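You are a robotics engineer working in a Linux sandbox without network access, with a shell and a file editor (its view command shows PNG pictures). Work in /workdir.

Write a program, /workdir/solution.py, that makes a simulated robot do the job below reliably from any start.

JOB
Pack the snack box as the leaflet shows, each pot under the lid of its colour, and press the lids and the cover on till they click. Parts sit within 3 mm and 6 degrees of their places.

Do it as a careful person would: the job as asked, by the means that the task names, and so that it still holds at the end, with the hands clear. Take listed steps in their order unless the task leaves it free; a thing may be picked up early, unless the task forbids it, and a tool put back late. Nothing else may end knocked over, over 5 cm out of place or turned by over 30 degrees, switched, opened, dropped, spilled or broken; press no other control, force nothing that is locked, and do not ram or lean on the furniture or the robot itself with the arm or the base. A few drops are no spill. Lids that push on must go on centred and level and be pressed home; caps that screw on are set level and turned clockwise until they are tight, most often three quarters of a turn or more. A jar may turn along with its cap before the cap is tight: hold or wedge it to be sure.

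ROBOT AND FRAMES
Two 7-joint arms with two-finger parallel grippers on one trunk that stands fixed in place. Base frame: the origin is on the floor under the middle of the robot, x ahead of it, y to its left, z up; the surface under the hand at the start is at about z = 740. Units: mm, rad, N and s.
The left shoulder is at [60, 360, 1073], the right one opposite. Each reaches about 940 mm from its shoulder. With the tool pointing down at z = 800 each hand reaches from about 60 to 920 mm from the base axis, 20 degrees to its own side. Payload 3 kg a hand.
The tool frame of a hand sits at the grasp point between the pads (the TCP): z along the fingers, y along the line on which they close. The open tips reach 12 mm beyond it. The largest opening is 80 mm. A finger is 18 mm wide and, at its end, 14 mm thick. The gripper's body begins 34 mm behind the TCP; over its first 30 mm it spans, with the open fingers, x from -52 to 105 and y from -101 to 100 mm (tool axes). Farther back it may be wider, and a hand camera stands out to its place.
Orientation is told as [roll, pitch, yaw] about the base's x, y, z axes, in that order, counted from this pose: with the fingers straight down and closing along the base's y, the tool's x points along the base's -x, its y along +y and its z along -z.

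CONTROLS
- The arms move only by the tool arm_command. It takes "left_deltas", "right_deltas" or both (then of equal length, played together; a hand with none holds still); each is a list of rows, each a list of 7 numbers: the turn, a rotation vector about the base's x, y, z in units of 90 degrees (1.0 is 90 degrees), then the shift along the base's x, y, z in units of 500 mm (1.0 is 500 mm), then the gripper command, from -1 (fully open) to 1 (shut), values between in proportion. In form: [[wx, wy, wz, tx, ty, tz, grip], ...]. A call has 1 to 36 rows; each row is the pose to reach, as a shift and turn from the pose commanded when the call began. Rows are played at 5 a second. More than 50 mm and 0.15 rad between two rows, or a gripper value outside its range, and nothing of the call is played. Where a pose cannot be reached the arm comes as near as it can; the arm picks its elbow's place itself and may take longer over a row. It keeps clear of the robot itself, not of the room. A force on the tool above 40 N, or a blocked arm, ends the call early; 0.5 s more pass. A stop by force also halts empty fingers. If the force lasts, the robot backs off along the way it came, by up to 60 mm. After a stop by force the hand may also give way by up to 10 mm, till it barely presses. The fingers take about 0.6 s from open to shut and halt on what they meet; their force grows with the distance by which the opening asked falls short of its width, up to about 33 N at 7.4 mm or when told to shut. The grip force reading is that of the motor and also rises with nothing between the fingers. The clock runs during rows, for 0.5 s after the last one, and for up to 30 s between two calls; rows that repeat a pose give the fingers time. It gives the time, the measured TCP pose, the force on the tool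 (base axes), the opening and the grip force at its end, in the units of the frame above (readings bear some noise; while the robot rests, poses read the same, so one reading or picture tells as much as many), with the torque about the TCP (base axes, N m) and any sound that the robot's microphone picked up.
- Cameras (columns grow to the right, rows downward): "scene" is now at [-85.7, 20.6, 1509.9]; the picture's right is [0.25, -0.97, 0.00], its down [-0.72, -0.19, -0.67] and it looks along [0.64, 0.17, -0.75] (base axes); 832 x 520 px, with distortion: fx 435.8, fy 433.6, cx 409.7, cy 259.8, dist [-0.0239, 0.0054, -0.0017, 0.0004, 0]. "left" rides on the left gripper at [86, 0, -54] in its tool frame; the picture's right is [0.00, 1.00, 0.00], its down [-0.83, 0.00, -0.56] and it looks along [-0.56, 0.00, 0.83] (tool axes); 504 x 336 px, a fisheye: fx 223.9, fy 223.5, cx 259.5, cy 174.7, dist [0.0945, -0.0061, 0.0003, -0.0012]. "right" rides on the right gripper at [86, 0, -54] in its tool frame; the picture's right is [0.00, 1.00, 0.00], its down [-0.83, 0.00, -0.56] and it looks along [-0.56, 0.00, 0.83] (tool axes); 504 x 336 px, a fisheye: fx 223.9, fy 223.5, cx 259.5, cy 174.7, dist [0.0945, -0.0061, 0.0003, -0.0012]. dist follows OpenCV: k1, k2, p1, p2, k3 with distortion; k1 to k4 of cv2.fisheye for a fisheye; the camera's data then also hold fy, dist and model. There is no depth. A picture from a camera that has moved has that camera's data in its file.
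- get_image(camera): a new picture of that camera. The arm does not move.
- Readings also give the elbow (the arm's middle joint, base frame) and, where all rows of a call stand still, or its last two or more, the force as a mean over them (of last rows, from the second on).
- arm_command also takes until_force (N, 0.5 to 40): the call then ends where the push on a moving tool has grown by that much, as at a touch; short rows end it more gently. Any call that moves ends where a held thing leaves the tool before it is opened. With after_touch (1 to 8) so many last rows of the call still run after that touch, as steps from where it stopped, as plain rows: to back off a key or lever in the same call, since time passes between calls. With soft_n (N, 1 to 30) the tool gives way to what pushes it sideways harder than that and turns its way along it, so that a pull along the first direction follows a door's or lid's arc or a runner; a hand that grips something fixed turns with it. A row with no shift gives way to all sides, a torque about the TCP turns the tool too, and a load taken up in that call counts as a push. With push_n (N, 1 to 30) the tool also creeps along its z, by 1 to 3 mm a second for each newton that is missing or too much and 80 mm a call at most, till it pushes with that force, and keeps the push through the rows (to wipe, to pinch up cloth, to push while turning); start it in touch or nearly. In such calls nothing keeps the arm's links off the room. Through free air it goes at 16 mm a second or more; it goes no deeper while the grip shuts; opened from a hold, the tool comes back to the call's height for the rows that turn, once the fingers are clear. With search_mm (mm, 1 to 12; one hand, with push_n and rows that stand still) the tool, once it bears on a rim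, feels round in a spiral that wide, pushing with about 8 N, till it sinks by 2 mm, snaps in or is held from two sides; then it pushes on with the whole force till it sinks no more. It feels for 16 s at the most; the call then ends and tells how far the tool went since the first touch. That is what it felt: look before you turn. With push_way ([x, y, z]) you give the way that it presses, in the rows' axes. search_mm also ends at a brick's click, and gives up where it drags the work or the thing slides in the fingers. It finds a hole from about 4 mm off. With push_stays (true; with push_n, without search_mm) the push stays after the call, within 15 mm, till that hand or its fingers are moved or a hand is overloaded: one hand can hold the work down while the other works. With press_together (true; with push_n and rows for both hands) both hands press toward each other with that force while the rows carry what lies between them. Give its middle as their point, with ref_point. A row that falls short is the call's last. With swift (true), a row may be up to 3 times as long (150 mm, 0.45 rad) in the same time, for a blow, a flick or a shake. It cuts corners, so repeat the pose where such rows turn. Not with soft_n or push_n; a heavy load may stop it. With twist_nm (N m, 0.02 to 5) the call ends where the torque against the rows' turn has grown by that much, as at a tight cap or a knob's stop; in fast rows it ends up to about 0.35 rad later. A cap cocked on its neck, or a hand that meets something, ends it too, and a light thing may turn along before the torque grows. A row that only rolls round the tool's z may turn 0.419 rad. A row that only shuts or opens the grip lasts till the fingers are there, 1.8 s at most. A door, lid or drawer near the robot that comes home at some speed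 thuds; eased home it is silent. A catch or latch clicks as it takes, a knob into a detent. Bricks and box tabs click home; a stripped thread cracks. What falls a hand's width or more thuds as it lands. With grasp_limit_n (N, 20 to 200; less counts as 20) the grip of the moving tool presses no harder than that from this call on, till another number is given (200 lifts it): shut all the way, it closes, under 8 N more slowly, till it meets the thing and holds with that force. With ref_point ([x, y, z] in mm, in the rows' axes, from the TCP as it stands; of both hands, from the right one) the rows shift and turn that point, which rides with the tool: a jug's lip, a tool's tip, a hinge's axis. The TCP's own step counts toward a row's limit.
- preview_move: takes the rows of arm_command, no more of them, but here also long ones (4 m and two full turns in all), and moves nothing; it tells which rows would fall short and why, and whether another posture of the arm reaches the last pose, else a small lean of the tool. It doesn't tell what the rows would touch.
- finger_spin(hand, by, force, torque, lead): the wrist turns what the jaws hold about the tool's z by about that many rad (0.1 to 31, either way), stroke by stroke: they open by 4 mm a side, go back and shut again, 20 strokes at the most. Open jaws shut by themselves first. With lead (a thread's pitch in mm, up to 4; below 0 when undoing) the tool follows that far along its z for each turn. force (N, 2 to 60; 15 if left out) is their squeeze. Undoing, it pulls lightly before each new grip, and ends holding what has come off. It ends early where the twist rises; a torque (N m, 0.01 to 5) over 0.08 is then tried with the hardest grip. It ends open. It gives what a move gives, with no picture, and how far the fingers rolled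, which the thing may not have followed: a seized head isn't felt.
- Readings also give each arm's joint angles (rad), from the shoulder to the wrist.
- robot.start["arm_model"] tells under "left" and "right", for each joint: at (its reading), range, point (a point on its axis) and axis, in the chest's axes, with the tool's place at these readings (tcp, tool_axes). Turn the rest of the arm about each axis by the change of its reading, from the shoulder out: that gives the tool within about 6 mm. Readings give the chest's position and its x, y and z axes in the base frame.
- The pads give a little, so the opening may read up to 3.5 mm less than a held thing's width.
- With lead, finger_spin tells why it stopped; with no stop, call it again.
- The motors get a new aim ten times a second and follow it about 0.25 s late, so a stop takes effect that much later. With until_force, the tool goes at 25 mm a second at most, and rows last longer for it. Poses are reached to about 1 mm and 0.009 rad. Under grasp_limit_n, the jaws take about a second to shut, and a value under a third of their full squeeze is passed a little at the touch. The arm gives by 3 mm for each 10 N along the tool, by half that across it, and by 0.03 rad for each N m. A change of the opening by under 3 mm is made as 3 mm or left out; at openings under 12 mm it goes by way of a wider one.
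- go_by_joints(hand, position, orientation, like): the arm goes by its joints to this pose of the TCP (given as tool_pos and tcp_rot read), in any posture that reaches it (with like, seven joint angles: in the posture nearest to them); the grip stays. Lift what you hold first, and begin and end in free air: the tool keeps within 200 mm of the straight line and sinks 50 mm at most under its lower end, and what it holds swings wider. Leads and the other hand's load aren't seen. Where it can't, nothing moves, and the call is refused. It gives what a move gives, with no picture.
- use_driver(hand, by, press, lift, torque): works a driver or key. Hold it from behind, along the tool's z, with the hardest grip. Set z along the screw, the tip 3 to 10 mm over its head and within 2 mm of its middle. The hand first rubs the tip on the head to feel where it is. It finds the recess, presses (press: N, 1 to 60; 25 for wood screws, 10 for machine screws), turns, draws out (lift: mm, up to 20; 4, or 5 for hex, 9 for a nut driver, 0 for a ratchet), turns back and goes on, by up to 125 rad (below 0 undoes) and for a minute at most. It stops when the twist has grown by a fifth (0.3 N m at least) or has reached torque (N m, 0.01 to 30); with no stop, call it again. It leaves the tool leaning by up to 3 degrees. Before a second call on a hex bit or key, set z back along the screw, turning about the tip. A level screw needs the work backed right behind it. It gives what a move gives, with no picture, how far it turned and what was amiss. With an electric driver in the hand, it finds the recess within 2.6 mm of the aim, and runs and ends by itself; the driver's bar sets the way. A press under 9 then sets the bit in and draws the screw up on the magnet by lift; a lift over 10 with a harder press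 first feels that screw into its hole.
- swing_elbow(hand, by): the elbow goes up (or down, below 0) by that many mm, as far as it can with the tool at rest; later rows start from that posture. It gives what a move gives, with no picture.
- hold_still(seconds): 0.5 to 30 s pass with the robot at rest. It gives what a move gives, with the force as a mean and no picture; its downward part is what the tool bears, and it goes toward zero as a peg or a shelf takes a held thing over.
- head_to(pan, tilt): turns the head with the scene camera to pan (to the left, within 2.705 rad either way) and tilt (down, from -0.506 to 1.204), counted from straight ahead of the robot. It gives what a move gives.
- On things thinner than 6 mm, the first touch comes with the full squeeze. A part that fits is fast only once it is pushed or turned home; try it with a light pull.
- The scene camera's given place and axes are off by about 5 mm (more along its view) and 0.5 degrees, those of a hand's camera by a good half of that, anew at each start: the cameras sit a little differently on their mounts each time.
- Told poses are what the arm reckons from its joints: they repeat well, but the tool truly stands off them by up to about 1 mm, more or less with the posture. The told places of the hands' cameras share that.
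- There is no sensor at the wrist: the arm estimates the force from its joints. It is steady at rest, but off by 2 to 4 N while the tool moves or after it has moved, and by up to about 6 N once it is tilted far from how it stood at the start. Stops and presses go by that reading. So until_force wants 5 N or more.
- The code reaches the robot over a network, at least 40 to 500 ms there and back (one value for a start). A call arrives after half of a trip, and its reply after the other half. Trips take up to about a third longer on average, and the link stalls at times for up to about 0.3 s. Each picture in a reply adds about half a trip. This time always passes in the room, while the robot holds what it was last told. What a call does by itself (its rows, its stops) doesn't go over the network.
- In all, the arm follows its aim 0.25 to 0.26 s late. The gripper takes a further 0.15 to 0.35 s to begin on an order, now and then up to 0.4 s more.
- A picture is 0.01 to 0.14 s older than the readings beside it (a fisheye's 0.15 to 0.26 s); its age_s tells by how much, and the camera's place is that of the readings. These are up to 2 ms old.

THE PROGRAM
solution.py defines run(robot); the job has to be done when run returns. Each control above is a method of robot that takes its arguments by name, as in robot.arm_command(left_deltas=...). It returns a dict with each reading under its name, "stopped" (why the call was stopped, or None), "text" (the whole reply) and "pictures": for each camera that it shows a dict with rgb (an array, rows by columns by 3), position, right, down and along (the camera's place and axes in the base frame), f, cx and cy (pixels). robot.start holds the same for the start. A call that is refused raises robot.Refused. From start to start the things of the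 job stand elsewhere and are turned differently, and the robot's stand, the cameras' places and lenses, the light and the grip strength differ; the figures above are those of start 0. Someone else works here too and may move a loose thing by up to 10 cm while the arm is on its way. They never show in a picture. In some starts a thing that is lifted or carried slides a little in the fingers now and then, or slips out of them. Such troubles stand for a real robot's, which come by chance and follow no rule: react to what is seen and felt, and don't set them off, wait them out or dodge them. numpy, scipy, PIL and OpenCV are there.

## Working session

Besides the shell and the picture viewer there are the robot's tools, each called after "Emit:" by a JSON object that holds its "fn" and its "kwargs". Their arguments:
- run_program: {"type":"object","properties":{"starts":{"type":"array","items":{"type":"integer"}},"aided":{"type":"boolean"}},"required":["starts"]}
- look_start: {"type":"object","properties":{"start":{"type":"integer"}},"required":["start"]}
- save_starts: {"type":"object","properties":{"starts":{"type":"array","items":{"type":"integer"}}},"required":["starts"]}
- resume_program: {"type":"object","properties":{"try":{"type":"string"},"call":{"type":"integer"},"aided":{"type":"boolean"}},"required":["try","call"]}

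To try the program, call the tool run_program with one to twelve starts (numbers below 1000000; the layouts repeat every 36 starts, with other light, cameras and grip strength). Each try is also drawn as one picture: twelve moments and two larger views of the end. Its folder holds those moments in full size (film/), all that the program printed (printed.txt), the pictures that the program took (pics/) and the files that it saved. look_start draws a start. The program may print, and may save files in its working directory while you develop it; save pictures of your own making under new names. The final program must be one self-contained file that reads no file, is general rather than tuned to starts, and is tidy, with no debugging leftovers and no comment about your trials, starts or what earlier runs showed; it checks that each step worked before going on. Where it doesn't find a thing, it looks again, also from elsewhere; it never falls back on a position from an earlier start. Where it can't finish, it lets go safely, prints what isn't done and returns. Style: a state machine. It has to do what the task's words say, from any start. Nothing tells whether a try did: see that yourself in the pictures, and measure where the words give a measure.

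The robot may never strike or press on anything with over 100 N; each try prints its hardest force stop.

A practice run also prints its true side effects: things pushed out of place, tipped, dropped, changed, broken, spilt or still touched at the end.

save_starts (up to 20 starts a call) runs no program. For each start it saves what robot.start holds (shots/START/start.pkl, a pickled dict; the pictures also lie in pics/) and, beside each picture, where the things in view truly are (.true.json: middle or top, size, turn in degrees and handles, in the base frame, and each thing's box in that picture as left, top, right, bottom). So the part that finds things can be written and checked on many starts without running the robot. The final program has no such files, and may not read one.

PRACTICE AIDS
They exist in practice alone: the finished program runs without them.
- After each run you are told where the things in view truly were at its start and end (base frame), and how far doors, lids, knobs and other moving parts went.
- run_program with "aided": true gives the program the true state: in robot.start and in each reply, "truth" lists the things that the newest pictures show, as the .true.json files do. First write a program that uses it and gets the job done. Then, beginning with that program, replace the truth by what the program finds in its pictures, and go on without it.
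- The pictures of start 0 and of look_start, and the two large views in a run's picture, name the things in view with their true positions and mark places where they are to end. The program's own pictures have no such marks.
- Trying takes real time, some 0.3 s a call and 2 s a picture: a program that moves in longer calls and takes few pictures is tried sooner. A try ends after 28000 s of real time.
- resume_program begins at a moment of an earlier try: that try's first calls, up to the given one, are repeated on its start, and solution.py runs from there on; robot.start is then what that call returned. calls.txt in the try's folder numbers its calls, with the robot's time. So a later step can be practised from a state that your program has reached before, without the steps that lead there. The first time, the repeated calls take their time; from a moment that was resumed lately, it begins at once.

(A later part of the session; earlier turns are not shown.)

```bash
cd /workdir && cat src/e_arm.py
```

```text
# ---------------------------------------------------------------- the arms

TIP = Solid(block(span(9), (0, 14), (-1, 12)))
SHANK = Solid(np.vstack([block(span(9), (0, 14), (-5, -1)), block(span(10), (8, 24), (-21, -20)),
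                         block(span(10), (8, 30), (-35, -34))]))
PALM = Solid(block(span(21), span(102), (-105, -34)))
HOUSINGS = [Solid(block((-53, -20), span(18), (-79, -41))), Solid(block((20, 112), span(14), (-100, -58))),
            Solid(block((74, 112), span(14), (-81, -46))), Solid(lathe((50, -105), (50, -250)))]
FINGER_SKIN = np.vstack([skin(TIP, 4.5), skin(SHANK, 6)])
BODY_SKIN = np.vstack([skin(PALM, 17)] + [skin(solid, 12) for solid in HOUSINGS[:3]] + [skin(HOUSINGS[3], 35)])
DOWN = pose(turn=PI * Y)
STRAIGHT = [0, 0, 0, 2.3, 0, 0.85, 0]       # joint angles with the elbow over the shoulder
SHORTEST, LONGEST = 230, 715                # from shoulder to wrist


def finger_poses(opening):
    return [spin @ pose(opening / 2 * Y) for spin in spins(2)]


def hand_skin(opening):
    return np.vstack([BODY_SKIN] + [apply(at, FINGER_SKIN) for at in finger_poses(opening)])


def hand_solids(at, opening):
    return ([(solid, at @ finger) for finger in finger_poses(opening) for solid in (TIP, SHANK)]
            + [(solid, at) for solid in [PALM] + HOUSINGS])


def backed(tool, distance):
    return tool @ pose(-distance * Z)


class Dropped(Exception):
    """What the hand held has left it."""


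class Reach:
    """What one arm can reach. The twist is the turn of its last joint from the middle of its range."""

    def __init__(self, side):
        self.side = side
        self.sign = 1 if side == "left" else -1
        self.shoulder = np.array([60, 360 * self.sign, 1073])
        self.park = pose((400, 520 * self.sign, 1000)) @ DOWN
        self.middle = pose((480, 0, 960), -0.7 * self.sign * Z) @ DOWN
        self.home = pose((570, 360 * self.sign, 1010)) @ DOWN      # where the upper arm can stand upright

    def outward(self, place, axis):
        way = place - 207 * axis - self.shoulder
        return unit(way - dot(way, axis)[..., None] * axis)

    def neutral(self, place, axis):
        way = self.outward(place, axis)
        return unit(way + self.sign * np.cross(axis, way))

    def twist(self, at):
        x, axis = at[..., :3, 0], at[..., :3, 2]
        zero = self.neutral(at[..., :3, 3], axis)
        return np.arctan2(dot(x, np.cross(axis, zero)), -dot(x, zero))

    def posed(self, place, axis, twist):
        x = -turned(-axis * twist) @ self.neutral(place, axis)
        return frame(place, np.cross(axis, x), axis)

    def slack(self, at):
        """How far the arm is from being stretched out; negative where the pose is out of reach."""
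        place, axis = at[..., :3, 3], at[..., :3, 2]
        stretch = norm(place - 207 * axis - 88 * self.outward(place, axis) - self.shoulder)
        return np.where((np.abs(self.twist(at)) < 2.68) & (stretch > SHORTEST), LONGEST - stretch, -99)

    def strain(self, at):
        """The cost of a pose to this arm, which is high where it is stretched out, folded up or twisted."""
        slack = self.slack(at)
        cost = cramp(slack, 30) + cramp(LONGEST - SHORTEST - slack, 70) + 0.2 * self.twist(at) ** 2 - slack / 200 + 2
        return np.where(slack > 0, cost, np.inf)

    def nearer(self, at):
        """The pose, drawn toward the shoulder if it is out of reach."""
        inward = unit(level(self.shoulder - at[:3, 3]))
        poses = (pose(back * inward) @ at for back in range(0, 300, 20))
        return next((near for near in poses if self.slack(near) > 10), at)

    def path(self, start, goal, step):
        """Poses up to `step` apart on a straight line, turning the way that the wrist allows."""
        swing = np.cross(start[:3, 2], goal[:3, 2])
        swing = unit(swing) * np.arctan2(norm(swing), start[:3, 2] @ goal[:3, 2])
        twists = self.twist(start), self.twist(goal)
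        count = int(norm(goal[:3, 3] - start[:3, 3]) / step) + 1
        while True:
            poses = [self.posed((1 - s) * start[:3, 3] + s * goal[:3, 3], turned(s * swing) @ start[:3, 2],
                                (1 - s) * twists[0] + s * twists[1]) for s in np.linspace(0, 1, count + 1)]
            turn = max(norm(turn_of(inverse(a) @ b)) for a, b in zip(poses, poses[1:]))
            if turn < 0.13 or count > 120:
                return poses[1:]
            count = int(count * turn / 0.125) + 1

    def course(self, start, stops, step):
        poses = [start]
        for stop in stops:
            poses += self.path(poses[-1], stop, step)
        return poses[1:]


def cramp(gap, wanted):
    """The cost of having less room than wanted."""
    return 6 * np.maximum(0, 1 - gap / wanted) ** 2


class Arm(Reach):
    """One arm with its gripper and camera. Both arms share the newest readings."""

    def __init__(self, robot, side, readings):
        super().__init__(side)
        self.robot, self.readings = robot, readings
        self.aim = self.at          # the pose last commanded, as far as it is known
        self.opening = 80.0
        self.load = 0.0             # the width of what it holds
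        self.clicked = False
        self.short = False          # its last move fell short of the pose
        self.eye = inverse(self.at) @ camera_pose(robot.start["pictures"][side])
        self.mount, self.doubt, self.gains = np.eye(4), (3, 0.006), None

    @property
    def at(self):
        at = pose(self.readings[self.side + "_tool_pos"])
        at[:3, :3] = Rotation.from_euler("xyz", self.readings[self.side + "_tcp_rot"]).as_matrix() * (-1, 1, -1)
        return at

    @property
    def width(self):
        return self.readings[self.side + "_grip_width"]

    @property
    def force(self):
        return np.array(self.readings[self.side + "_contact_force"])

    @property
    def joints(self):
        return np.array(self.readings[self.side + "_joint angles"])

    @property
    def wound(self):
        """Whether shoulder or wrist have drifted so far that a joint has come to its end, or soon may."""
        return self.short or abs(self.joints[2]) > 0.9 or abs(self.joints[4]) > 1.8

    def go_home(self, share, ahead):
        """Goes home by the joints, and so by that share toward the usual posture. False if no way leads there."""
        place, like = self.home[:3, 3] + ahead * X, self.joints + share * (STRAIGHT - self.joints)
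        try:
            self.readings.update(self.robot.go_by_joints(hand=self.side, position=place.tolist(),
                                                         orientation=[0, 0, 0], like=like.tolist()))
        except self.robot.Refused:
            return False
        return True

    def unwind(self):
        """In free air: brings the arm into its usual posture, in stages if need be."""
        for _ in range(4):
            if not any(self.go_home(share, ahead) for share in (1, 0.5, 0.25) for ahead in (50, 0, -50)):
                self.readings.update(self.robot.swing_elbow(hand=self.side, by=300))
            if abs(self.joints[2]) < 0.3 and abs(self.joints[4]) < 1:
                break
        self.aim, self.short = self.at, False

    def rows(self, poses):
        rows = [[*turn_of(at @ inverse(self.aim)) / (PI / 2), *(at - self.aim)[:3, 3] / 500, 1 - self.opening / 40]
                for at in poses]
        return {self.side + "_deltas": np.array(rows).tolist()}

    def play(self, poses, **options):
        """Goes through the poses. True if nothing stopped it and it got there."""
        while poses:
            turns = np.array([norm(turn_of(at @ inverse(self.aim))) for at in poses[:36]] + [PI])
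            count = (turns > 2.8).argmax()
            reply = self.robot.arm_command(**self.rows(poses[:count]), **options)
            self.readings.update(reply)
            self.clicked |= "snap" in str(reply.get("heard"))
            aim, poses = poses[count - 1], poses[count:]
            shift, turn = (self.at - aim)[:3, 3], turn_of(self.at @ inverse(aim))
            share = 1 if reply["stopped"] or norm(shift) > 1.5 or norm(turn) > 0.015 else 0.25
            self.aim = nudged(aim, share * shift, share * turn, aim[:3, 3])
            if self.load and (self.width < self.load / 2 or "left the tool" in str(reply["stopped"])):
                self.load = 0.0
                raise Dropped
            self.short = not reply["stopped"] and (norm(shift) > 10 or norm(turn) > 0.1)
            if reply["stopped"] or self.short:
                return False
        return True

    def move(self, *stops, step=35, feel=None, points=None):
        """Goes by the stops and comes to rest; with `feel` it ends at a touch of so many newtons.
        It sinks slowly wherever any of the `points` (in the tool's frame) are as low as the things."""
        poses = [self.aim]
        for at in self.course(self.aim, stops, step):
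            way = (at - poses[-1])[:3, 3]
            low = points is not None and apply(at, points)[:, 2].min() < TABLE + 95
            poses += self.path(poses[-1], at, 7 * norm(way) / -way[2]) if low and way[2] < -7 else [at]
        return self.play(poses[1:] + poses[-1:] * 2, **({"until_force": feel} if feel else {}))

    def reaches(self, *stops):
        """Whether the robot itself finds that the arm gets by these stops."""
        poses = self.course(self.aim, stops, 200)
        rows = self.rows(poses[::-len(poses) // 30][::-1])
        return not self.robot.preview_move(**rows).get(self.side + " hand would fall short")

    def shift(self, by, step=10, feel=None):
        return self.move(pose(by) @ self.aim, step=step, feel=feel)

    def open(self, opening):
        """Sets the fingers; 0 shuts them."""
        self.opening, self.load = float(np.clip(opening, 0, 80)), 0.0
        self.play([self.aim] * 7)

    def withdraw(self):
        """Backs off from the other hand, and parks."""
        self.move(backed(self.at, 90), self.park)
        if self.wound:
            self.unwind()
            self.move(self.park)

    def look(self):
        picture = self.robot.get_image(camera=self.side)["pictures"][self.side]
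        tool = camera_pose(picture) @ inverse(self.eye)
        view = View(picture, self.mount, self.doubt, self.gains, hand_solids(tool, self.width - 2)[:5])
        view.tool, self.gains = tool, view.gains
        return view

    def facing(self, target, distance, yaw):
        """The upright tool pose at which the camera has the target that far off, in the middle of its picture."""
        tool = pose(turn=yaw * Z) @ DOWN
        return pose(target - apply(tool @ self.eye, distance * Z)) @ tool
```

```bash
cd /workdir && cat src/f_plan.py
```

```text
# ---------------------------------------------------------------- planning

PITCHES = (0, 0.26, -0.26, 0.52, -0.52, 0.72, -0.72)
Aim = Enum("Aim", "PACK STAGE PASS DRAG FEEL")      # to its seat, a better spot, the other hand; nearer; which way up


@dataclass(eq=False)
class Grasp:
    tool: np.ndarray        # the tool in the part's frame as the fingers come down
    held: np.ndarray        # and once they have shut and drawn the part into line
    width: float
    openings: tuple         # roomiest first
    cost: float
    plain: bool = False     # good for setting the part into the box
    stands: bool = False    # good for setting it upright on the table

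    def twin(self, twin):
        return replace(self, tool=twin @ self.tool, held=twin @ self.held)


@dataclass(eq=False)
class Pick:
    arm: Reach
    grasp: Grasp
    opening: float
    aim: Aim
    cost: float


def standing(part, held):
    """The twin with which a hand that holds the part so can stand it on the table, or None."""
    twin = max(part.kind.twins, key=lambda twin: -(twin @ held)[2, 2])
    tool = twin @ held
    return twin if tool[2, 2] < -0.7 and apply(tool, BODY_SKIN)[:, 2].min() > 2 else None


def grasps_of(part):
    """The ways to grip a part, leaving out those that its twins give."""
    kind, result = part.kind, []
    for rest in kind.rests:
        upright = rest is kind.rests[0]
        back = inverse(resting(part.shape, rest.turn, 0))
        slants = [(0, 0)]
        if kind is DIVIDER and upright:
            slants += [(0, side * roll) for side in (1, -1) for roll in (0.07, 0.14, 0.2, 0.26)]
        elif kind in (ICE, *CUTLERY):
            slants += [(side * skew, 0) for side in (1, -1) for skew in (0.45, 0.8)]
        for (rank, along), pitch, flip, (skew, roll) in itertools.product(
                enumerate(rest.alongs), PITCHES, spins(2), slants):
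            if skew and abs(pitch) < 0.5 or roll and pitch:
                continue
            turn = flip @ pose(turn=(PI + pitch) * Y) @ pose(-3.5 * Z)
            height = max(rest.pads - 4 * (pitch != 0 and rest.pads > 30) + 10 * abs(roll),
                         (1 if rest.pads < 5 else 2) - apply(turn, TIP.points)[:, 2].min())
            pads = back @ pose((along, 0, height))
            need = rest.width / np.cos(skew) + 18 * abs(np.tan(skew)) + 20 * abs(roll)
            unseen = kind is DIVIDER and inverse(pads @ turn)[0, 3] < -8
            result.append(Grasp(pads @ pose(turn=skew * Z + roll * X) @ turn, pads @ turn, rest.width,
                                tuple(min(need + spare, 80) for spare in (22, 14, 8, 5)),
                                0.5 * rank + 4 * abs(pitch) + 10 * abs(skew) + 40 * abs(roll) + 3 * unseen,
                                upright and not skew and (not pitch or kind is DIVIDER),
                                standing(part, pads @ turn) is not None))
    return result


class World:
    """The things as far as they are known, and the geometry of handling them."""

    def __init__(self, arms):
        self.arms = arms
        self.box = Thing("box", box_shape())
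        self.leaflet = Thing("leaflet", leaflet_shape())
        self.drainer = Thing("drainer", drainer_shape())
        self.parts = packing_list()
        self.things = [self.box, self.leaflet, self.drainer] + self.parts
        self.grasps = {part: grasps_of(part) for part in self.parts}

    def other(self, arm):
        return next(other for other in self.arms if other is not arm)

    def known(self, but=None):
        return [thing for thing in self.things if thing is not but and thing.at is not None]

    def solids(self, but=None):
        return [pair for thing in self.known(but) for pair in thing.solids()]

    def beside(self, thing, at):
        """The other solids if the thing had that pose: what is packed goes with the box."""
        move = same_way(at, thing.at) @ inverse(thing.at) if thing is self.box and thing.at is not None else pose()
        return [(solid, move @ other.at if other.packed else other.at)
                for other in self.known(thing) for solid in other.shape.bulk]

    def move_box(self, at):
        for part in self.parts:
            if part.packed:
                part.at = at @ inverse(self.box.at) @ part.at
        self.box.at = at

    def seat(self, part):
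        """Where the part has to go: its place in the box, shifted with the part that it fits onto."""
        seat, base = self.box.at @ part.seat, part.base
        if base is None or not base.packed or part.clicked:
            return seat
        shift = level(apply(base.at, base.shape.top) - apply(self.box.at @ base.seat, base.shape.top))
        return pose(shift / 2 if part.kind is DIVIDER else shift) @ seat

    def uppermost(self):
        """The packed parts that can still be taken out."""
        packed = [part for part in self.parts if part.packed]
        below = [part.base for part in self.parts if part.packed or part.clicked]
        return [part for part in packed if part not in below
                and (part.kind is not DIVIDER or all(other.kind is not POT for other in packed))]

    def boxed(self, part):
        """Whether the part lies in or on the box."""
        return (np.abs(apply(inverse(self.box.at), part.middle)[:2]) < (125, 72)).all()

    def mislay(self, part):
        """Forgets the pose of a part that isn't quite where it was thought to be."""
        part.tumbled |= self.boxed(part)
        part.hint, part.at, part.packed = part.middle, None, False

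    def misfit(self, part):
        """How far the part is off its place, as a share of the 3 mm and 6 degrees allowed."""
        off = inverse(self.box.at @ part.seat) @ part.at
        angle = lean(off[:3, 2]) if part.kind.round else min(norm(turn_of(off @ twin)) for twin in part.kind.twins)
        return max(norm(apply(off, part.shape.middle) - part.shape.middle) / 3, angle / np.radians(6))

    # ---- room

    def gap(self, points, but=None):
        """The least distance, up to 30 mm, from the points to any thing but one."""
        least, low, high = 30.0, points.min(0) - 30, points.max(0) + 30
        for thing in self.known(but):
            corners = apply(thing.at, thing.shape.corners)
            if (corners.max(0) > low).all() and (corners.min(0) < high).all():
                near = ((points < corners.max(0) + 30) & (points > corners.min(0) - 30)).all(1)
                least = solid_gap(points[near], thing.solids(), least)
        return least

    def room(self, tool, opening, but=None):
        """The hand's least distance from things on its way straight down to that pose."""
        points = apply(tool, hand_skin(opening))
        if points[:, 2].min() < TABLE + 0.5:
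            return -9
        least = self.gap(points, but)
        if least < -2:
            return least
        return min(least, self.gap(np.vstack([points + up * Z for up in (9, 20, 36, 60)]), but))

    def straddles(self, part, tool, opening):
        """Whether the fingers would have a wall or a divider between them along with the part."""
        between = apply(tool, [(x, y, 9) for x in (-7, 7) for y in np.arange(-opening / 2, opening / 2)])
        walls = [pair for thing in [self.box] + self.parts[:2] if thing is not part for pair in thing.solids()]
        return solid_gap(between, walls) < 0

    def route(self, arm, start, goal, points):
        """Stops that take the points (in the tool's frame) up, over all things and down to the goal.
        A clear way that the arm may fall short of is better than one that meets something."""
        best = -np.inf, None
        for inward, height in itertools.product((0, 90, 180), range(780, 1041, 20)):
            ends = [raised(at, max(0, height - at[2, 3])) for at in (start, goal)]
            vias = [pose(inward * unit(level(arm.shoulder - at[:3, 3]))) @ at for at in ends
                    if inward and 0 < arm.slack(at) + 50 < 250]
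            sweep = [apply(at, points) for at in arm.course(ends[0], vias + ends[1:], 30)]
            least = min(min(self.gap(swept), swept[:, 2].min() - TABLE, 20) for swept in sweep)
            merit = least - 15 * (min(map(arm.slack, ends)) < -5)
            if merit > best[0] + 2:
                best = merit, ends[:1] + vias + ends[1:]
            if best[0] >= 16:
                break
        return best[1] + [goal]

    # ---- grasps

    def seating(self, part, arm, held):
        """The cost and the twin with which the arm, holding the part so, sets it in best."""
        twins = np.array(part.kind.twins)
        tools = self.seat(part) @ twins @ held
        costs = np.where(lean(-tools[:, :3, 2]) < 0.8, arm.strain(tools) + cramp(arm.slack(tools), 25), np.inf)
        best = np.inf, None
        for index in np.argsort(costs):
            if costs[index] >= best[0]:
                break
            room = self.room(tools[index], part.kind.release - 3, part)
            if room > -1.8 and costs[index] + cramp(room, 4) < best[0]:
                best = costs[index] + cramp(room, 4), twins[index]
        return best

    def options(self, part, at, plain):
        """The grasps of the part at that pose that an arm reaches, cheapest first: (cost, arm, grasp, twin)."""
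        grasps = [grasp for grasp in self.grasps[part] if grasp.plain or not plain]
        tools = at @ np.array(part.kind.twins) @ np.array([grasp.tool for grasp in grasps])[:, None]
        tilt = np.abs(tools[..., 2, 1])
        own = np.where((tools[..., 2, 2] < -0.68) & (tilt < 0.6), [[grasp.cost] for grasp in grasps] + 8 * tilt, np.inf)
        costs = np.array([own + arm.strain(tools) for arm in self.arms])
        for side, index, twin in zip(*np.unravel_index(np.argsort(costs, axis=None), costs.shape)):
            if np.isinf(costs[side, index, twin]):
                return
            yield costs[side, index, twin], self.arms[side], grasps[index], part.kind.twins[twin]

    def opening_for(self, part, grasp):
        """The cost of the room round that grasp, and the opening that gives most of it."""
        seated = norm(part.middle - apply(self.seat(part), part.shape.middle)) < 12
        best, least = (np.inf, None), -3 if seated else 1
        tool = part.at @ grasp.tool
        bumps = sum(norm((tool - bump)[:3, 3]) < 12 and abs(tool[:3, 1] @ bump[:3, 1]) > 0.9 for bump in part.bumps)
        if bumps > 1 or self.gap(apply(tool, hand_skin(grasp.width + 2)), part) < -2.5:
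            return best
        for opening in grasp.openings + ((part.kind.release,) if seated and grasp.plain else ()):
            room = self.room(tool, opening)
            if room > least and cramp(room, 7) + 6 * bumps < best[0] and not self.straddles(part, tool, opening):
                best = cramp(room, 7) + 6 * bumps, opening
            if room >= (opening - grasp.openings[-1]) / 2 + 2 or room < -8:
                break
        return best

    def direct_pick(self, part):
        """The best grasp with which one arm takes the part from where it is to its seat."""
        best, least, seatings = None, np.inf, {}
        for cost, arm, grasp, twin in self.options(part, part.at, True):
            if cost > least - 1:
                break
            if (arm, grasp) not in seatings:
                seatings[arm, grasp] = self.seating(part, arm, grasp.held)[0]
            if cost + seatings[arm, grasp] < least - 0.5:
                extra, opening = self.opening_for(part, grasp.twin(twin))
                if cost + extra + seatings[arm, grasp] < least:
                    least = cost + extra + seatings[arm, grasp]
                    best = Pick(arm, grasp.twin(twin), opening, Aim.PACK, cost + extra)
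        return best

    def pick(self, part):
        """The best grasp of the part: one that packs it, else one that brings it nearer to that."""
        if part.unsure and part.at[2, 2] > 0.98:
            return self.touch(part, Aim.FEEL) or self.touch(part, Aim.DRAG)
        best = None if part.unsure else self.direct_pick(part)
        for cost, arm, grasp, twin in self.options(part, part.at, False):
            aim, cost = (Aim.STAGE, cost + 8) if grasp.stands else (Aim.PASS, cost + 25)
            if best and cost > best.cost + (17 if aim is Aim.PASS else 0):
                break
            if best is None or cost < best.cost:
                extra, opening = self.opening_for(part, grasp.twin(twin))
                if cost + extra < (best.cost if best else np.inf) and (
                        aim is Aim.STAGE or self.partner(part, self.other(arm), grasp.held, grasp.width)):
                    best = Pick(arm, grasp.twin(twin), opening, aim, cost + extra)
        return best if best or self.misfit(part) < 2 else self.touch(part, Aim.DRAG)

    def touch(self, part, aim):
        """The best way for the shut fingertips to bear on the top of a part."""
        arm = min(self.arms, key=lambda arm: norm(arm.shoulder - part.middle))
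        outward = heading(part.middle - arm.shoulder)
        spot = apply(part.at, -8 * X) if part.kind in CUTLERY else part.middle
        spot[2] = apply(part.at, part.shape.corners)[:, 2].max()
        slants = (0, 0.25, 0.45) if aim is Aim.FEEL else (0, 0.25, 0.45, 0.6, 0.75)
        best, least = None, np.inf
        for slant, aside, twist in itertools.product(slants, (0, 0.3, -0.3, 0.6, -0.6), np.arange(-2.6, 2.7, 0.2)):
            tool = arm.posed(spot, np.sin(slant) * bearing(outward + aside) - np.cos(slant) * Z, twist)
            tips = apply(tool, np.vstack([apply(at, TIP.points) for at in finger_poses(0)]))
            tool = pose(spot - tips[tips[:, 2] < tips[:, 2].min() + 1].mean(0)) @ tool
            cost = arm.strain(tool) + 3 * slant
            if cost < least:
                room = self.room(tool, 0, part)
                if room > 1 and cost + cramp(room, 8) < least:
                    least, tool = cost + cramp(room, 8), inverse(part.at) @ tool
                    best = Pick(arm, Grasp(tool, tool, 0, (0,), 0), 0, aim, least)
        return best

    def drag_way(self, part, arm, tool):
        """A free way along the table that ends with room round the part and within easy reach."""
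        own, hand = apply(part.at, part.shape.skin), apply(tool, hand_skin(0))
        start = min(0, self.gap(own, part))

        def merit(way):
            free = min(min(self.gap(own + share * way, part) - start, self.gap(hand + share * way, part) - 2)
                       for share in np.linspace(0.2, 1, 5))
            far = norm(level(part.middle + way - arm.shoulder))
            return (40 * min(free, 0) + 3 * self.gap(own + way, part) - max(far - 700, 380 - (part.middle + way)[0], 0)
                    - 0.1 * norm(way) - 1000 * (arm.slack(pose(way) @ tool) < 0))

        along = heading(part.at[:3, 0])
        return max((length * bearing(along + turn * PI / 12) for length in (40, 70, 100, 140) for turn in range(24)),
                   key=merit)

    def staging(self, part, arm, held, avoid=(0, 0, 0)):
        """The nearest free pose at which the arm can set the part down so that it is easy to pack."""
        spots = grid((400, 721), (-420, 561), 35)
        spots = spots[norm(spots - level(np.array(avoid))) > 150]
        twin = standing(part, held)
        if twin is None:
            return None
        upright = resting(part.shape, pose()) @ twin
        best, before = (np.inf, None), part.at
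        for spot in spots[np.argsort(norm(spots - level(arm.at[:3, 3])))]:
            for spin in spins(8):
                part.at = pose(spot) @ spin @ upright
                tool = part.at @ held
                strain = max(arm.strain(tool), arm.strain(raised(tool, 90)))
                if strain > 3 or self.gap(apply(part.at, part.shape.skin), part) < 25:
                    continue
                if self.room(tool, 70, part) > 10:
                    pick = self.direct_pick(part)
                    if pick and pick.cost < best[0]:
                        best = pick.cost, part.at
            if best[0] < 4:
                break
        part.at = before
        return best[1]

    def partner(self, part, taker, held, width):
        """A plain grasp with which the taker gets the part from the hand that holds it so."""
        giver, best = hand_solids(held, width + 14), (np.inf, None)
        for grasp in self.grasps[part]:
            if not grasp.plain or grasp.cost > best[0] or not np.allclose(grasp.tool, grasp.held):
                continue
            if part.kind is DIVIDER and self.seating(part, taker, grasp.held)[1] is None:
                continue
            hand = hand_skin(grasp.openings[1])
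            for twin in part.kind.twins:
                way = np.vstack([apply(backed(twin @ grasp.held, back), hand) for back in (0, 25)])
                gap = solid_gap(way, giver)
                if gap > 4 and grasp.cost + cramp(gap, 20) < best[0]:
                    best = grasp.cost + cramp(gap, 20), grasp.twin(twin)
        return best[1]

    def meetings(self, giver, held, taken):
        """Poses of the part in mid-air at which both hands reach it, the easiest first."""
        taker = self.other(giver)
        across = unit((backed(taken, 150) - backed(held, 150))[:3, 3])
        middle = (held + taken)[:3, 3] / 2
        aligned = inverse(frame(middle, across, unit(np.cross(across, (0.3, 0.5, 0.8)))))
        found = []
        for yaw, roll, x in itertools.product((0, 0.4, -0.4), np.arange(0, 2 * PI, PI / 12), (480, 560)):
            at = pose((x, 0, 960), yaw * Z) @ pose(turn=roll * Y) @ pose(turn=(giver.sign + 1) * PI / 2 * Z) @ aligned
            cost = sum(arm.strain(at @ tool) + lean(-(at @ tool)[:3, 2]) ** 4 / 2
                       for arm, tool in ((giver, held), (taker, taken)))
            if cost < 20:
                found.append((cost, at))
        return [at for _, at in sorted(found, key=lambda entry: entry[0])]
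```

Emit:
{"fn": "run_program", "kwargs": {"starts": [137,141,125], "aided": true}}

```text
start 137: the program ran to its end; ended at 1000 s after 406 calls; force stops 0; side effects: none; picture: runs/038_start137/film.png
truly, at the start (base frame, mm): teal snack box middle [603.0, 48.0, 757.0], turned -90.0 degrees; white divider middle [729.0, 6.0, 759.0], turned -92.0 degrees; yellow divider middle [773.0, 5.0, 759.0], turned -92.0 degrees; ice pack middle [724.0, 244.0, 763.0], turned 4.0 degrees; green toddler spoon middle [801.0, 216.0, 746.0], turned -176.0 degrees; orange toddler fork middle [834.0, 389.0, 746.0], turned -30.0 degrees; red snack pot middle [470.0, -88.0, 762.0], turned -2.0 degrees; green snack pot middle [440.0, -379.0, 762.0], turned 172.0 degrees; yellow snack pot middle [766.0, -129.0, 762.0], turned -96.0 degrees; purple snack pot middle [755.0, -251.0, 762.0], turned -5.0 degrees; red pot lid middle [547.0, -359.0, 745.0], turned -61.0 degrees; green pot lid middle [658.0, -136.0, 745.0], turned 55.0 degrees; yellow pot lid middle [573.0, -125.0, 745.0], turned -94.0 degrees; purple pot lid middle [547.0, -243.0, 745.0], turned -78.0 degrees; snack box cover middle [619.0, 355.0, 776.0], turned 91.0 degrees; small drainer middle [751.0, 5.0, 746.0], turned -92.0 degrees
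truly, at the end (base frame, mm): teal snack box middle [607.0, 52.0, 757.0], turned -90.0 degrees; white divider middle [607.0, 101.0, 759.0], turned -90.0 degrees; yellow divider middle [607.0, 101.0, 759.0], turned 0.0 degrees; ice pack middle [607.0, 21.0, 767.0], turned 90.0 degrees; green toddler spoon middle [605.0, -12.0, 774.0], turned -90.0 degrees; orange toddler fork middle [607.0, -44.0, 774.0], turned -90.0 degrees; red snack pot middle [639.0, 135.0, 766.0], turned 12.0 degrees; green snack pot middle [639.0, 68.0, 766.0], turned -143.0 degrees; yellow snack pot middle [576.0, 135.0, 766.0], turned -103.0 degrees; purple snack pot middle [577.0, 69.0, 766.0], turned 70.0 degrees; red pot lid middle [639.0, 135.0, 786.0], turned -54.0 degrees; green pot lid middle [639.0, 68.0, 786.0], turned 40.0 degrees; yellow pot lid middle [576.0, 135.0, 786.0], turned -117.0 degrees; purple pot lid middle [577.0, 69.0, 786.0], turned -11.0 degrees; snack box cover middle [607.0, 52.0, 795.0], turned 90.0 degrees
The box is packed and closed.

start 141: the program ran to its end; ended at 838 s after 415 calls; force stops 0; side effects: none; picture: runs/038_start141/film.png
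truly, at the start (base frame, mm): teal snack box middle [542.0, 82.0, 757.0], turned 9.0 degrees; white divider middle [716.0, 108.0, 759.0], turned -85.0 degrees; yellow divider middle [760.0, 112.0, 759.0], turned -85.0 degrees; ice pack middle [726.0, 252.0, 763.0], turned -109.0 degrees; green toddler spoon middle [885.0, 472.0, 746.0], turned -145.0 degrees; orange toddler fork middle [702.0, 505.0, 746.0], turned 73.0 degrees; red snack pot middle [365.0, -166.0, 762.0], turned -168.0 degrees; green snack pot middle [590.0, -295.0, 762.0], turned 44.0 degrees; yellow snack pot middle [505.0, -127.0, 762.0], turned 70.0 degrees; purple snack pot middle [850.0, -248.0, 762.0], turned 29.0 degrees; red pot lid middle [666.0, -195.0, 745.0], turned 135.0 degrees; green pot lid middle [673.0, -67.0, 745.0], turned 21.0 degrees; yellow pot lid middle [763.0, -108.0, 745.0], turned 157.0 degrees; purple pot lid middle [685.0, -303.0, 745.0], turned 175.0 degrees; snack box cover middle [493.0, 275.0, 776.0], turned -3.0 degrees; small drainer middle [738.0, 110.0, 746.0], turned -85.0 degrees
truly, at the end (base frame, mm): teal snack box middle [540.0, 82.0, 757.0], turned 9.0 degrees; white divider middle [492.0, 74.0, 759.0], turned 9.0 degrees; yellow divider middle [491.0, 74.0, 759.0], turned -81.0 degrees; ice pack middle [571.0, 85.0, 767.0], turned -171.0 degrees; green toddler spoon middle [603.0, 89.0, 774.0], turned 9.0 degrees; orange toddler fork middle [635.0, 96.0, 774.0], turned 10.0 degrees; red snack pot middle [454.0, 99.0, 766.0], turned -143.0 degrees; green snack pot middle [519.0, 111.0, 766.0], turned 31.0 degrees; yellow snack pot middle [463.0, 37.0, 766.0], turned 86.0 degrees; purple snack pot middle [529.0, 49.0, 766.0], turned 53.0 degrees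; red pot lid middle [454.0, 99.0, 786.0], turned 137.0 degrees; green pot lid middle [519.0, 111.0, 786.0], turned 105.0 degrees; yellow pot lid middle [463.0, 37.0, 786.0], turned 143.0 degrees; purple pot lid middle [529.0, 49.0, 786.0], turned 177.0 degrees; snack box cover middle [540.0, 82.0, 795.0], turned 9.0 degrees
The box is packed and closed.

start 125: the program ran to its end; ended at 1001 s after 456 calls; force stops 0; side effects: none; picture: runs/038_start125/film.png
truly, at the start (base frame, mm): teal snack box middle [459.0, 129.0, 757.0], turned -153.0 degrees; white divider middle [691.0, 37.0, 759.0], turned -69.0 degrees; yellow divider middle [732.0, 53.0, 759.0], turned -69.0 degrees; ice pack middle [923.0, 385.0, 763.0], turned -118.0 degrees; green toddler spoon middle [673.0, 310.0, 746.0], turned -10.0 degrees; orange toddler fork middle [888.0, 507.0, 746.0], turned 64.0 degrees; red snack pot middle [648.0, -285.0, 762.0], turned -64.0 degrees; green snack pot middle [456.0, -213.0, 762.0], turned 70.0 degrees; yellow snack pot middle [742.0, 161.0, 762.0], turned -172.0 degrees; purple snack pot middle [572.0, -163.0, 762.0], turned -79.0 degrees; red pot lid middle [904.0, -261.0, 745.0], turned 52.0 degrees; green pot lid middle [567.0, -36.0, 745.0], turned 159.0 degrees; yellow pot lid middle [414.0, -104.0, 745.0], turned 7.0 degrees; purple pot lid middle [696.0, -143.0, 745.0], turned 140.0 degrees; snack box cover middle [494.0, 413.0, 776.0], turned -61.0 degrees; small drainer middle [711.0, 45.0, 746.0], turned -69.0 degrees
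truly, at the end (base frame, mm): teal snack box middle [460.0, 130.0, 757.0], turned -153.0 degrees; white divider middle [504.0, 152.0, 759.0], turned -153.0 degrees; yellow divider middle [504.0, 152.0, 759.0], turned -63.0 degrees; ice pack middle [433.0, 116.0, 767.0], turned -153.0 degrees; green toddler spoon middle [403.0, 102.0, 774.0], turned -153.0 degrees; orange toddler fork middle [374.0, 87.0, 774.0], turned -153.0 degrees; red snack pot middle [545.0, 139.0, 766.0], turned -1.0 degrees; green snack pot middle [489.0, 110.0, 766.0], turned 67.0 degrees; yellow snack pot middle [520.0, 194.0, 766.0], turned -162.0 degrees; purple snack pot middle [460.0, 165.0, 766.0], turned -70.0 degrees; red pot lid middle [545.0, 139.0, 786.0], turned 86.0 degrees; green pot lid middle [489.0, 110.0, 786.0], turned -128.0 degrees; yellow pot lid middle [520.0, 194.0, 786.0], turned 11.0 degrees; purple pot lid middle [460.0, 165.0, 786.0], turned 146.0 degrees; snack box cover middle [460.0, 130.0, 795.0], turned -153.0 degrees
The box is packed and closed.
```

```bash
cd /workdir && cat dev/sum.py && python3 dev/sum.py 038 && cat dev/wrap.py && tail -40 runs/038_start141/log.txt
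```

```text
import sys,glob,re,os
for d in sorted(sum((glob.glob(f'/workdir/runs/{a}*') for a in sys.argv[1:]),[])):
    out=[];cur=None
    for l in open(d+'/log.txt'):
        w=l.split()
        if l[0]!=' ' and w and w[0].isupper() and '#' in l:
            name=''.join(x[0] for x in w[1:-3]) if len(w)>5 else w[1][:3]
            if name!=cur: out.append('\n  '+name+':'); cur=name
            if w[0] not in('NEXT','APPROACH','PLAN','CARRY','GRASP','CHECK'): out.append('see' if w[0]=='INSPECT' else w[0][:3].lower())
        elif l.startswith('  pick'): out.append(w[1][:2]+w[2][0]+(w[4] if w[4]!='lean0' else ''))
        elif l.startswith('  DROP'): out.append('DROP')
        elif l.startswith('  UNWIND'): out.append('unw')
        elif l.startswith('  LOW'): out.append('%.0f'%float(w[1]))
        elif l.startswith('  RESULT'): out.append(('' if 'True' in l else 'BAD ')+w[w.index('misfit')+1])
        elif l.startswith('  INSPECT'):
            if 'False' in l: out.append(l.strip())
        elif l.startswith('    #'):
            if 'snap' in l: out.append('snap@'+re.search(r'F \[\S+ \S+ (\S+)\]',l).group(1))
            if 'STOP' in l and 'changed b' not in l: out.append('SLIP' if 'held thing left' in l else 'STOP'+w[0]+'('+l.split('STOP')[1][8:32].strip()+')')
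            for k in ('fall short','crack'):
                if k in l: out.append(k.upper()+w[0])
        elif l.startswith('   locate') and (cur!='wd' or 'False' in l): out.append('loc'+('+' if 'True' in l else '-')+(re.search(r'tilt (\S+)',l).group(1) if 'tumbled' in l and 'tilt' in l else ''))
        elif l.startswith(('   REF','Trace','real')) or 'Error' in l: out.append(l.strip()[:100])
    T=' '.join(out).split('\n'); keep=[t[:420] for t in T if os.environ.get('ALL') or not re.fullmatch(r'  \w+: (sur )?(see )?(unw )?(ST[lr]\S* -?[01] sta -?[01] fin loc\+ )?PA[lr]\S* (unw )?-?[01] (unw )?ins ((\d+ )?-?\d ){1,2}(pre \d snap\S+ )?(unw )?0\.\d+ ',t)]
    print(d.split('/')[-1],'\n'.join(keep))
038_start125 
  pp: PAr 0 fin loc+ PAr 0 ins -1 0.10 
  cov: see unw INSPECT red lid False misfit 0.75 true [0.4 -1.8 0.0] yaw 0 tilt 0 
  rl: PAl 0 nud -0 0.36 
  Non: fin real 856 cpu 37
038_start137 
  yd: PAllean15 -1 ins 17 15 13 11 11 28 16 12 -1 -1 0.04 
  spo: STllean41 -0 sta -0 fin unw loc+ PAl -0 ins 2 0.47 
  Non: fin real 884 cpu 30
038_start141 
  spo: STllean41 0 sta -0 fin loc+ PAl -0 ins 3 BAD 0.62 
  yp: PAr -0 ins 1 1.21 
  rl: PAr -0 ins 2 pre 3 snap@19.0 BAD 0.59 PAllean1 0 nud 0 0.16 
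  cov: see INSPECT yellow lid False misfit 0.77 true [0.4 1.4 0.0] yaw 0 tilt 0 
  yl: PAl 0 nud 0 0.52 
  Non: fin real 726 cpu 31


# ======== dev wrapper
import pickle, time, traceback
DEV = dict(@OPTS@)
_LOG = open('log.txt', 'w'); _T = {}; _VIEWS = []; _FITS = []
_NAMES = {'teal snack box': 'box', 'green toddler spoon': 'spoon', 'orange toddler fork': 'fork', 'snack box cover': 'cover', 'small drainer': 'drainer'}
def _short(n): return _NAMES.get(n, n.replace('snack ', '').replace('pot lid', 'lid'))
def _log(*a): print(*a, file=_LOG, flush=True)
def _r(v, k=1): return '[' + ' '.join('%.*f' % (k, x) for x in v) + ']'
def _tpose(t):
    a = np.radians(t['yaw']) + (PI / 2 if _short(t['name']) in ('spoon', 'fork', 'ice pack') else 0)
    return pose(t['centre'][:2] + [t['foot_top_z'][0]], a * Z)
class _Robot:
    def __init__(s, r):
        s.r = r; s.start = r.start; s.Refused = r.Refused; s.n = 0; s.t = 0; s.upd(r.start); s.pecks = 0
    def upd(s, L):
        for t in L.get('truth') or []: _T[_short(t['name'])] = t
        s.t = L.get('t', s.t); return L
    def __getattr__(s, k):
        def f(**kw):
            s.n += 1
            try: L = s.upd(getattr(s.r, k)(**kw))
            except s.r.Refused as e: _log('   REFUSED', k, e); raise
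            if k == 'go_by_joints': _log('  UNWIND')
            if k == 'preview_move': _log('    preview', {a: b for a, b in L.items() if 'short' in a})
            if k == 'arm_command':
                h = 'left' if 'left_deltas' in kw else 'right'; rows = kw[h + '_deltas']
                extra = {a: b for a, b in L.items() if not a.startswith(('left', 'right', 'chest', 'head ', 'stopped')) and a not in ('t', 'text', 'truth', 'pictures', 'stopped') and b}
                _log('    #%d' % s.n, h[0], len(rows), 'd', _r(np.array(rows[-1][3:6]) * 500), '->', _r(L[h + '_tool_pos']), 'F', _r(L[h + '_contact_force']), 'w', L[h + '_grip_width'], 'J', _r(L[h + '_joint angles'][:3]), ('STOP ' + L['stopped'][11:17]+L['stopped'].split(':')[-1][:32]) if L['stopped'] else '', extra or '')
            return L
        return f
def _err(thing, at):
    t = _T.get(thing.name)
    if t is None or at is None: return ''
    tp = _tpose(t); d = apply(at, thing.shape.middle) - t['centre']
    if t['tilt'] < 3: d[2] = at[2, 3] - tp[2, 3]
    y = np.degrees(heading(at[:3, 0]) - heading(tp[:3, 0])); per = 360 if thing.name in ('spoon', 'fork', 'box') else 180
    return 'err ' + _r(d) + ('' if thing.kind and thing.kind.round else ' yaw %.1f' % ((y + per / 2) % per - per / 2)) + ' tilt %.0f/%d' % (np.degrees(lean(at[:3, 2])), t['tilt'])
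def _rel(part):
    if part.name not in _T or 'box' not in _T: return ''
    o = inverse(_tpose(_T['box']) @ part.seat) @ _tpose(_T[part.name])
    return 'true ' + _r(o[:3, 3]) + ' yaw %.0f tilt %d' % (0 if part.kind.round else (np.degrees(heading(o[:3, 0])) + 90) % 180 - 90, _T[part.name]['tilt'])
_fit0 = Finder.fit; _quiet = [0]
def _fit(self, thing, guess, views, doubt=FLAT, *a, **k):
    r = _fit0(self, thing, guess, views, doubt, *a, **k)
    if not _quiet[0]:
        _log('   fit', thing.name, 'v%s' % [getattr(v, 'index', -1) for v in views], 's%.2f n%d' % (r.support, r.count), 'moved', _r((r.at - guess)[:3, 3]), _err(thing, r.at), ('mount ' + _r(r.mount[:3, 3]) + _r(turn_of(r.mount), 4)) if k.get('calibrate') else '')
    _FITS.append((thing.name, [getattr(v, 'index', -1) for v in views], guess, r.at, r.support, r.cameras, _quiet[0], {t.name: t.at for t in self.world.things}))
    return r
Finder.fit = _fit
_low0 = Job.lower
def _lower(self, *a, **k):
    h = _low0(self, *a, **k); _log('  LOW %.1f' % h); return h
Job.lower = _lower
_loc0 = Finder.locate; _sc0 = Finder.score; _SC = []
def _score(self, *a): _SC.append(_sc0(self, *a)); return _SC[-1]
def _locate(self, thing, *a, **k):
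    _quiet[0] += 1; _SC.clear(); t0 = time.time(); r = _loc0(self, thing, *a, **k); _quiet[0] -= 1
    _log('   locate', thing.name, r, 'tumbled' * bool(thing.tumbled), _r(_SC, 2), _err(thing, thing.at), '%.0fs' % (time.time() - t0)); return r
Finder.locate = _locate; Finder.score = _score
_v0 = View.__init__
def _vinit(self, picture, mount, doubt, gains=None, screens=()):
    _v0(self, picture, mount, doubt, gains, screens); self.index = len(_VIEWS)
    _VIEWS.append((picture, mount, doubt, self.gains, [at for _, at in screens], dict(_T)))
View.__init__ = _vinit
def _state(name):
    f = getattr(Job, name)
    def g(self):
        _log('%s %s %s #%d t%.0f' % (name.upper(), self.part and self.part.name, self.arm.side, self.robot.n, self.robot.t))
        hook = globals().get('_before_' + name)
        if hook: hook(self)
        _up = self.world.uppermost(); r = f(self); p = self.part
        if name == 'plan' and r is State.APPROACH: k = self.pick; t = p.at @ k.grasp.tool; _log('  pick', k.aim.name, k.arm.side, 'c%.0f lean%.0f slack%.0f open%.0f' % (k.cost, np.degrees(lean(-t[:3, 2])), k.arm.slack(t), k.opening), _r(k.grasp.held[:3, 3]))
        if name == 'check' and p.at is not None: _log('  RESULT', p.name, p.packed, 'misfit %.2f' % self.world.misfit(p), 'seen', _r((inverse(self.world.box.at @ p.seat) @ p.at)[:3, 3]), _rel(p))
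        if name == 'inspect':
            for p in _up: _log('  INSPECT', p.name, p.packed, 'LOST' if p.at is None else 'misfit %.2f' % self.world.misfit(p), _rel(p))
        return r
    setattr(Job, name, g)
for _s in State: _state(_s.name.lower())
@HOOKS@
def run(robot):
    t0 = time.time(); job = Job(_Robot(robot))
    try: job.run()
    except SystemExit: pass
    except Exception: _log(traceback.format_exc()); print(traceback.format_exc()[-600:])
    _log('real %.0f cpu %.0f' % (time.time() - t0, time.process_time()))
    pickle.dump((_VIEWS, _FITS), open('log.pkl', 'wb'))
   fit cover v[107] s0.99 n107 moved [-0.5 -0.3 0.0] err [-1.0 -1.1 -0.2] yaw -0.6 tilt 0/0 
GRASP cover left #390 t788
    #391 l 3 d [-0.3 -0.3 -10.0] -> [492.2 274.2 859.0] F [0.7 0.5 -0.8] w 39.6 J [0.1 0.1 0.1]  
    #392 l 12 d [-0.1 -0.1 -49.9] -> [492.3 274.2 809.2] F [-1.3 -0.5 -1.4] w 39.6 J [0.1 0.3 0.1]  
  LOW -0.1
   fit cover v[108] s0.74 n99 moved [0.0 0.2 -0.0] err [-1.0 -0.9 -0.2] yaw -0.6 tilt 0/0 
    #394 l 3 d [-0.0 0.1 0.0] -> [492.3 274.2 809.3] F [-1.3 -0.6 -1.3] w 39.6 J [0.1 0.3 0.1]  
    #395 l 7 d [0.0 0.0 0.0] -> [492.2 274.2 809.3] F [-1.6 0.5 -2.1] w 17.7 J [0.1 0.3 0.1]  
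    #396 l 6 d [0.0 0.0 20.0] -> [491.9 274.6 829.1] F [-0.3 -0.1 -2.8] w 17.7 J [0.1 0.2 0.1]  
CARRY cover left #396 t798
    #397 l 16 d [47.6 -193.3 47.8] -> [539.1 80.9 877.1] F [-0.9 0.7 -2.8] w 17.7 J [0.3 0.3 0.2]  
INSERT cover left #397 t802
   fit cover v[109] s0.54 n210 moved [0.6 -0.3 0.1] err [-0.8 -0.4 0.1] yaw -0.1 tilt 0/0 
   fit cover v[109] s0.54 n211 moved [0.3 -0.4 0.8] err [-1.0 -0.5 0.8] yaw -0.1 tilt 0/0 
   fit cover v[109] s0.53 n209 moved [0.3 -0.4 0.5] err [-0.9 -0.5 0.5] yaw -0.1 tilt 0/0 
    #399 l 3 d [-0.5 0.3 -6.1] -> [539.3 80.8 871.3] F [-0.6 0.8 -2.3] w 17.7 J [0.3 0.3 0.2]  
    #400 l 34 d [-0.1 0.1 -51.1] -> [539.4 81.2 828.3] F [-0.2 -0.6 0.2] w 17.7 J [0.3 0.4 0.2] STOP row 29 the force on the tool changed b 
  LOW 1.3
    #401 l 7 d [0.0 0.0 0.0] -> [538.6 81.2 828.4] F [0.2 0.0 -1.2] w 39.6 J [0.3 0.4 0.2]  
    #402 l 7 d [0.0 0.0 40.0] -> [539.0 81.1 868.2] F [0.9 -0.1 -1.2] w 39.6 J [0.3 0.3 0.2]  
PRESS cover left #402 t814
    #403 l 7 d [0.0 0.0 0.0] -> [539.1 81.1 868.1] F [1.0 -0.1 -1.2] w 0.0 J [0.3 0.3 0.2]  
    #404 l 4 d [0.3 -0.3 -15.7] -> [538.9 80.9 852.1] F [-0.4 0.9 -1.4] w 0.0 J [0.3 0.4 0.2]  
    #405 l 10 d [0.1 -0.0 -14.9] -> [539.8 80.5 844.7] F [-0.2 -0.3 -1.0] w 0.0 J [0.3 0.4 0.2] STOP row 8  the force on the tool changed b 
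  LOW 2.2
    #406 l 3 d [-0.7 0.5 -2.5] -> [539.3 80.9 844.5] F [0.0 -0.6 5.0] w 0.0 J [0.3 0.4 0.2]  
    #407 l 3 d [-0.5 0.3 -2.5] -> [539.3 81.0 844.5] F [-0.3 -0.6 8.9] w 0.0 J [0.3 0.4 0.2]  
    #408 l 3 d [-0.5 0.3 -2.5] -> [539.1 80.9 844.5] F [0.1 -0.2 12.8] w 0.0 J [0.3 0.4 0.2]  
    #409 l 3 d [-0.4 0.3 -2.5] -> [539.2 81.0 843.5] F [-0.3 1.0 18.0] w 0.0 J [0.3 0.4 0.2]  {'heard': 'snap'}
    #410 l 11 d [2.1 -1.4 50.0] -> [539.3 81.4 884.6] F [-0.8 -0.1 -2.6] w 0.0 J [0.3 0.3 0.2]  
CHECK cover left #410 t828
    #411 l 5 d [0.0 0.0 5.9] -> [539.1 80.9 890.4] F [-0.5 0.2 -1.8] w 0.0 J [0.3 0.3 0.2]  
    #413 l 15 d [-0.1 -0.4 0.0] -> [539.1 80.8 890.0] F [-0.5 0.2 -0.3] w 0.0 J [0.1 0.3 0.4]  
   fit cover v[110, 111] s1.00 n224 moved [-0.0 -0.6 -0.3] err [-0.3 -1.5 -0.8] yaw -0.4 tilt 0/0 
   fit cover v[110, 111] s1.00 n224 moved [0.0 -0.8 -0.4] err [-0.3 -1.6 -0.9] yaw -0.4 tilt 1/0 
  RESULT cover True misfit 0.17 seen [-0.1 -0.6 -0.0] true [0.0 0.0 0.0] yaw 0 tilt 0
NEXT cover left #414 t833
FINISH None left #414 t833
    #415 l 16 d [-139.1 439.1 109.6] -> [399.5 519.8 999.6] F [-0.7 -1.1 -1.7] w 0.0 J [-0.5 -0.4 0.0]  
real 726 cpu 31
```

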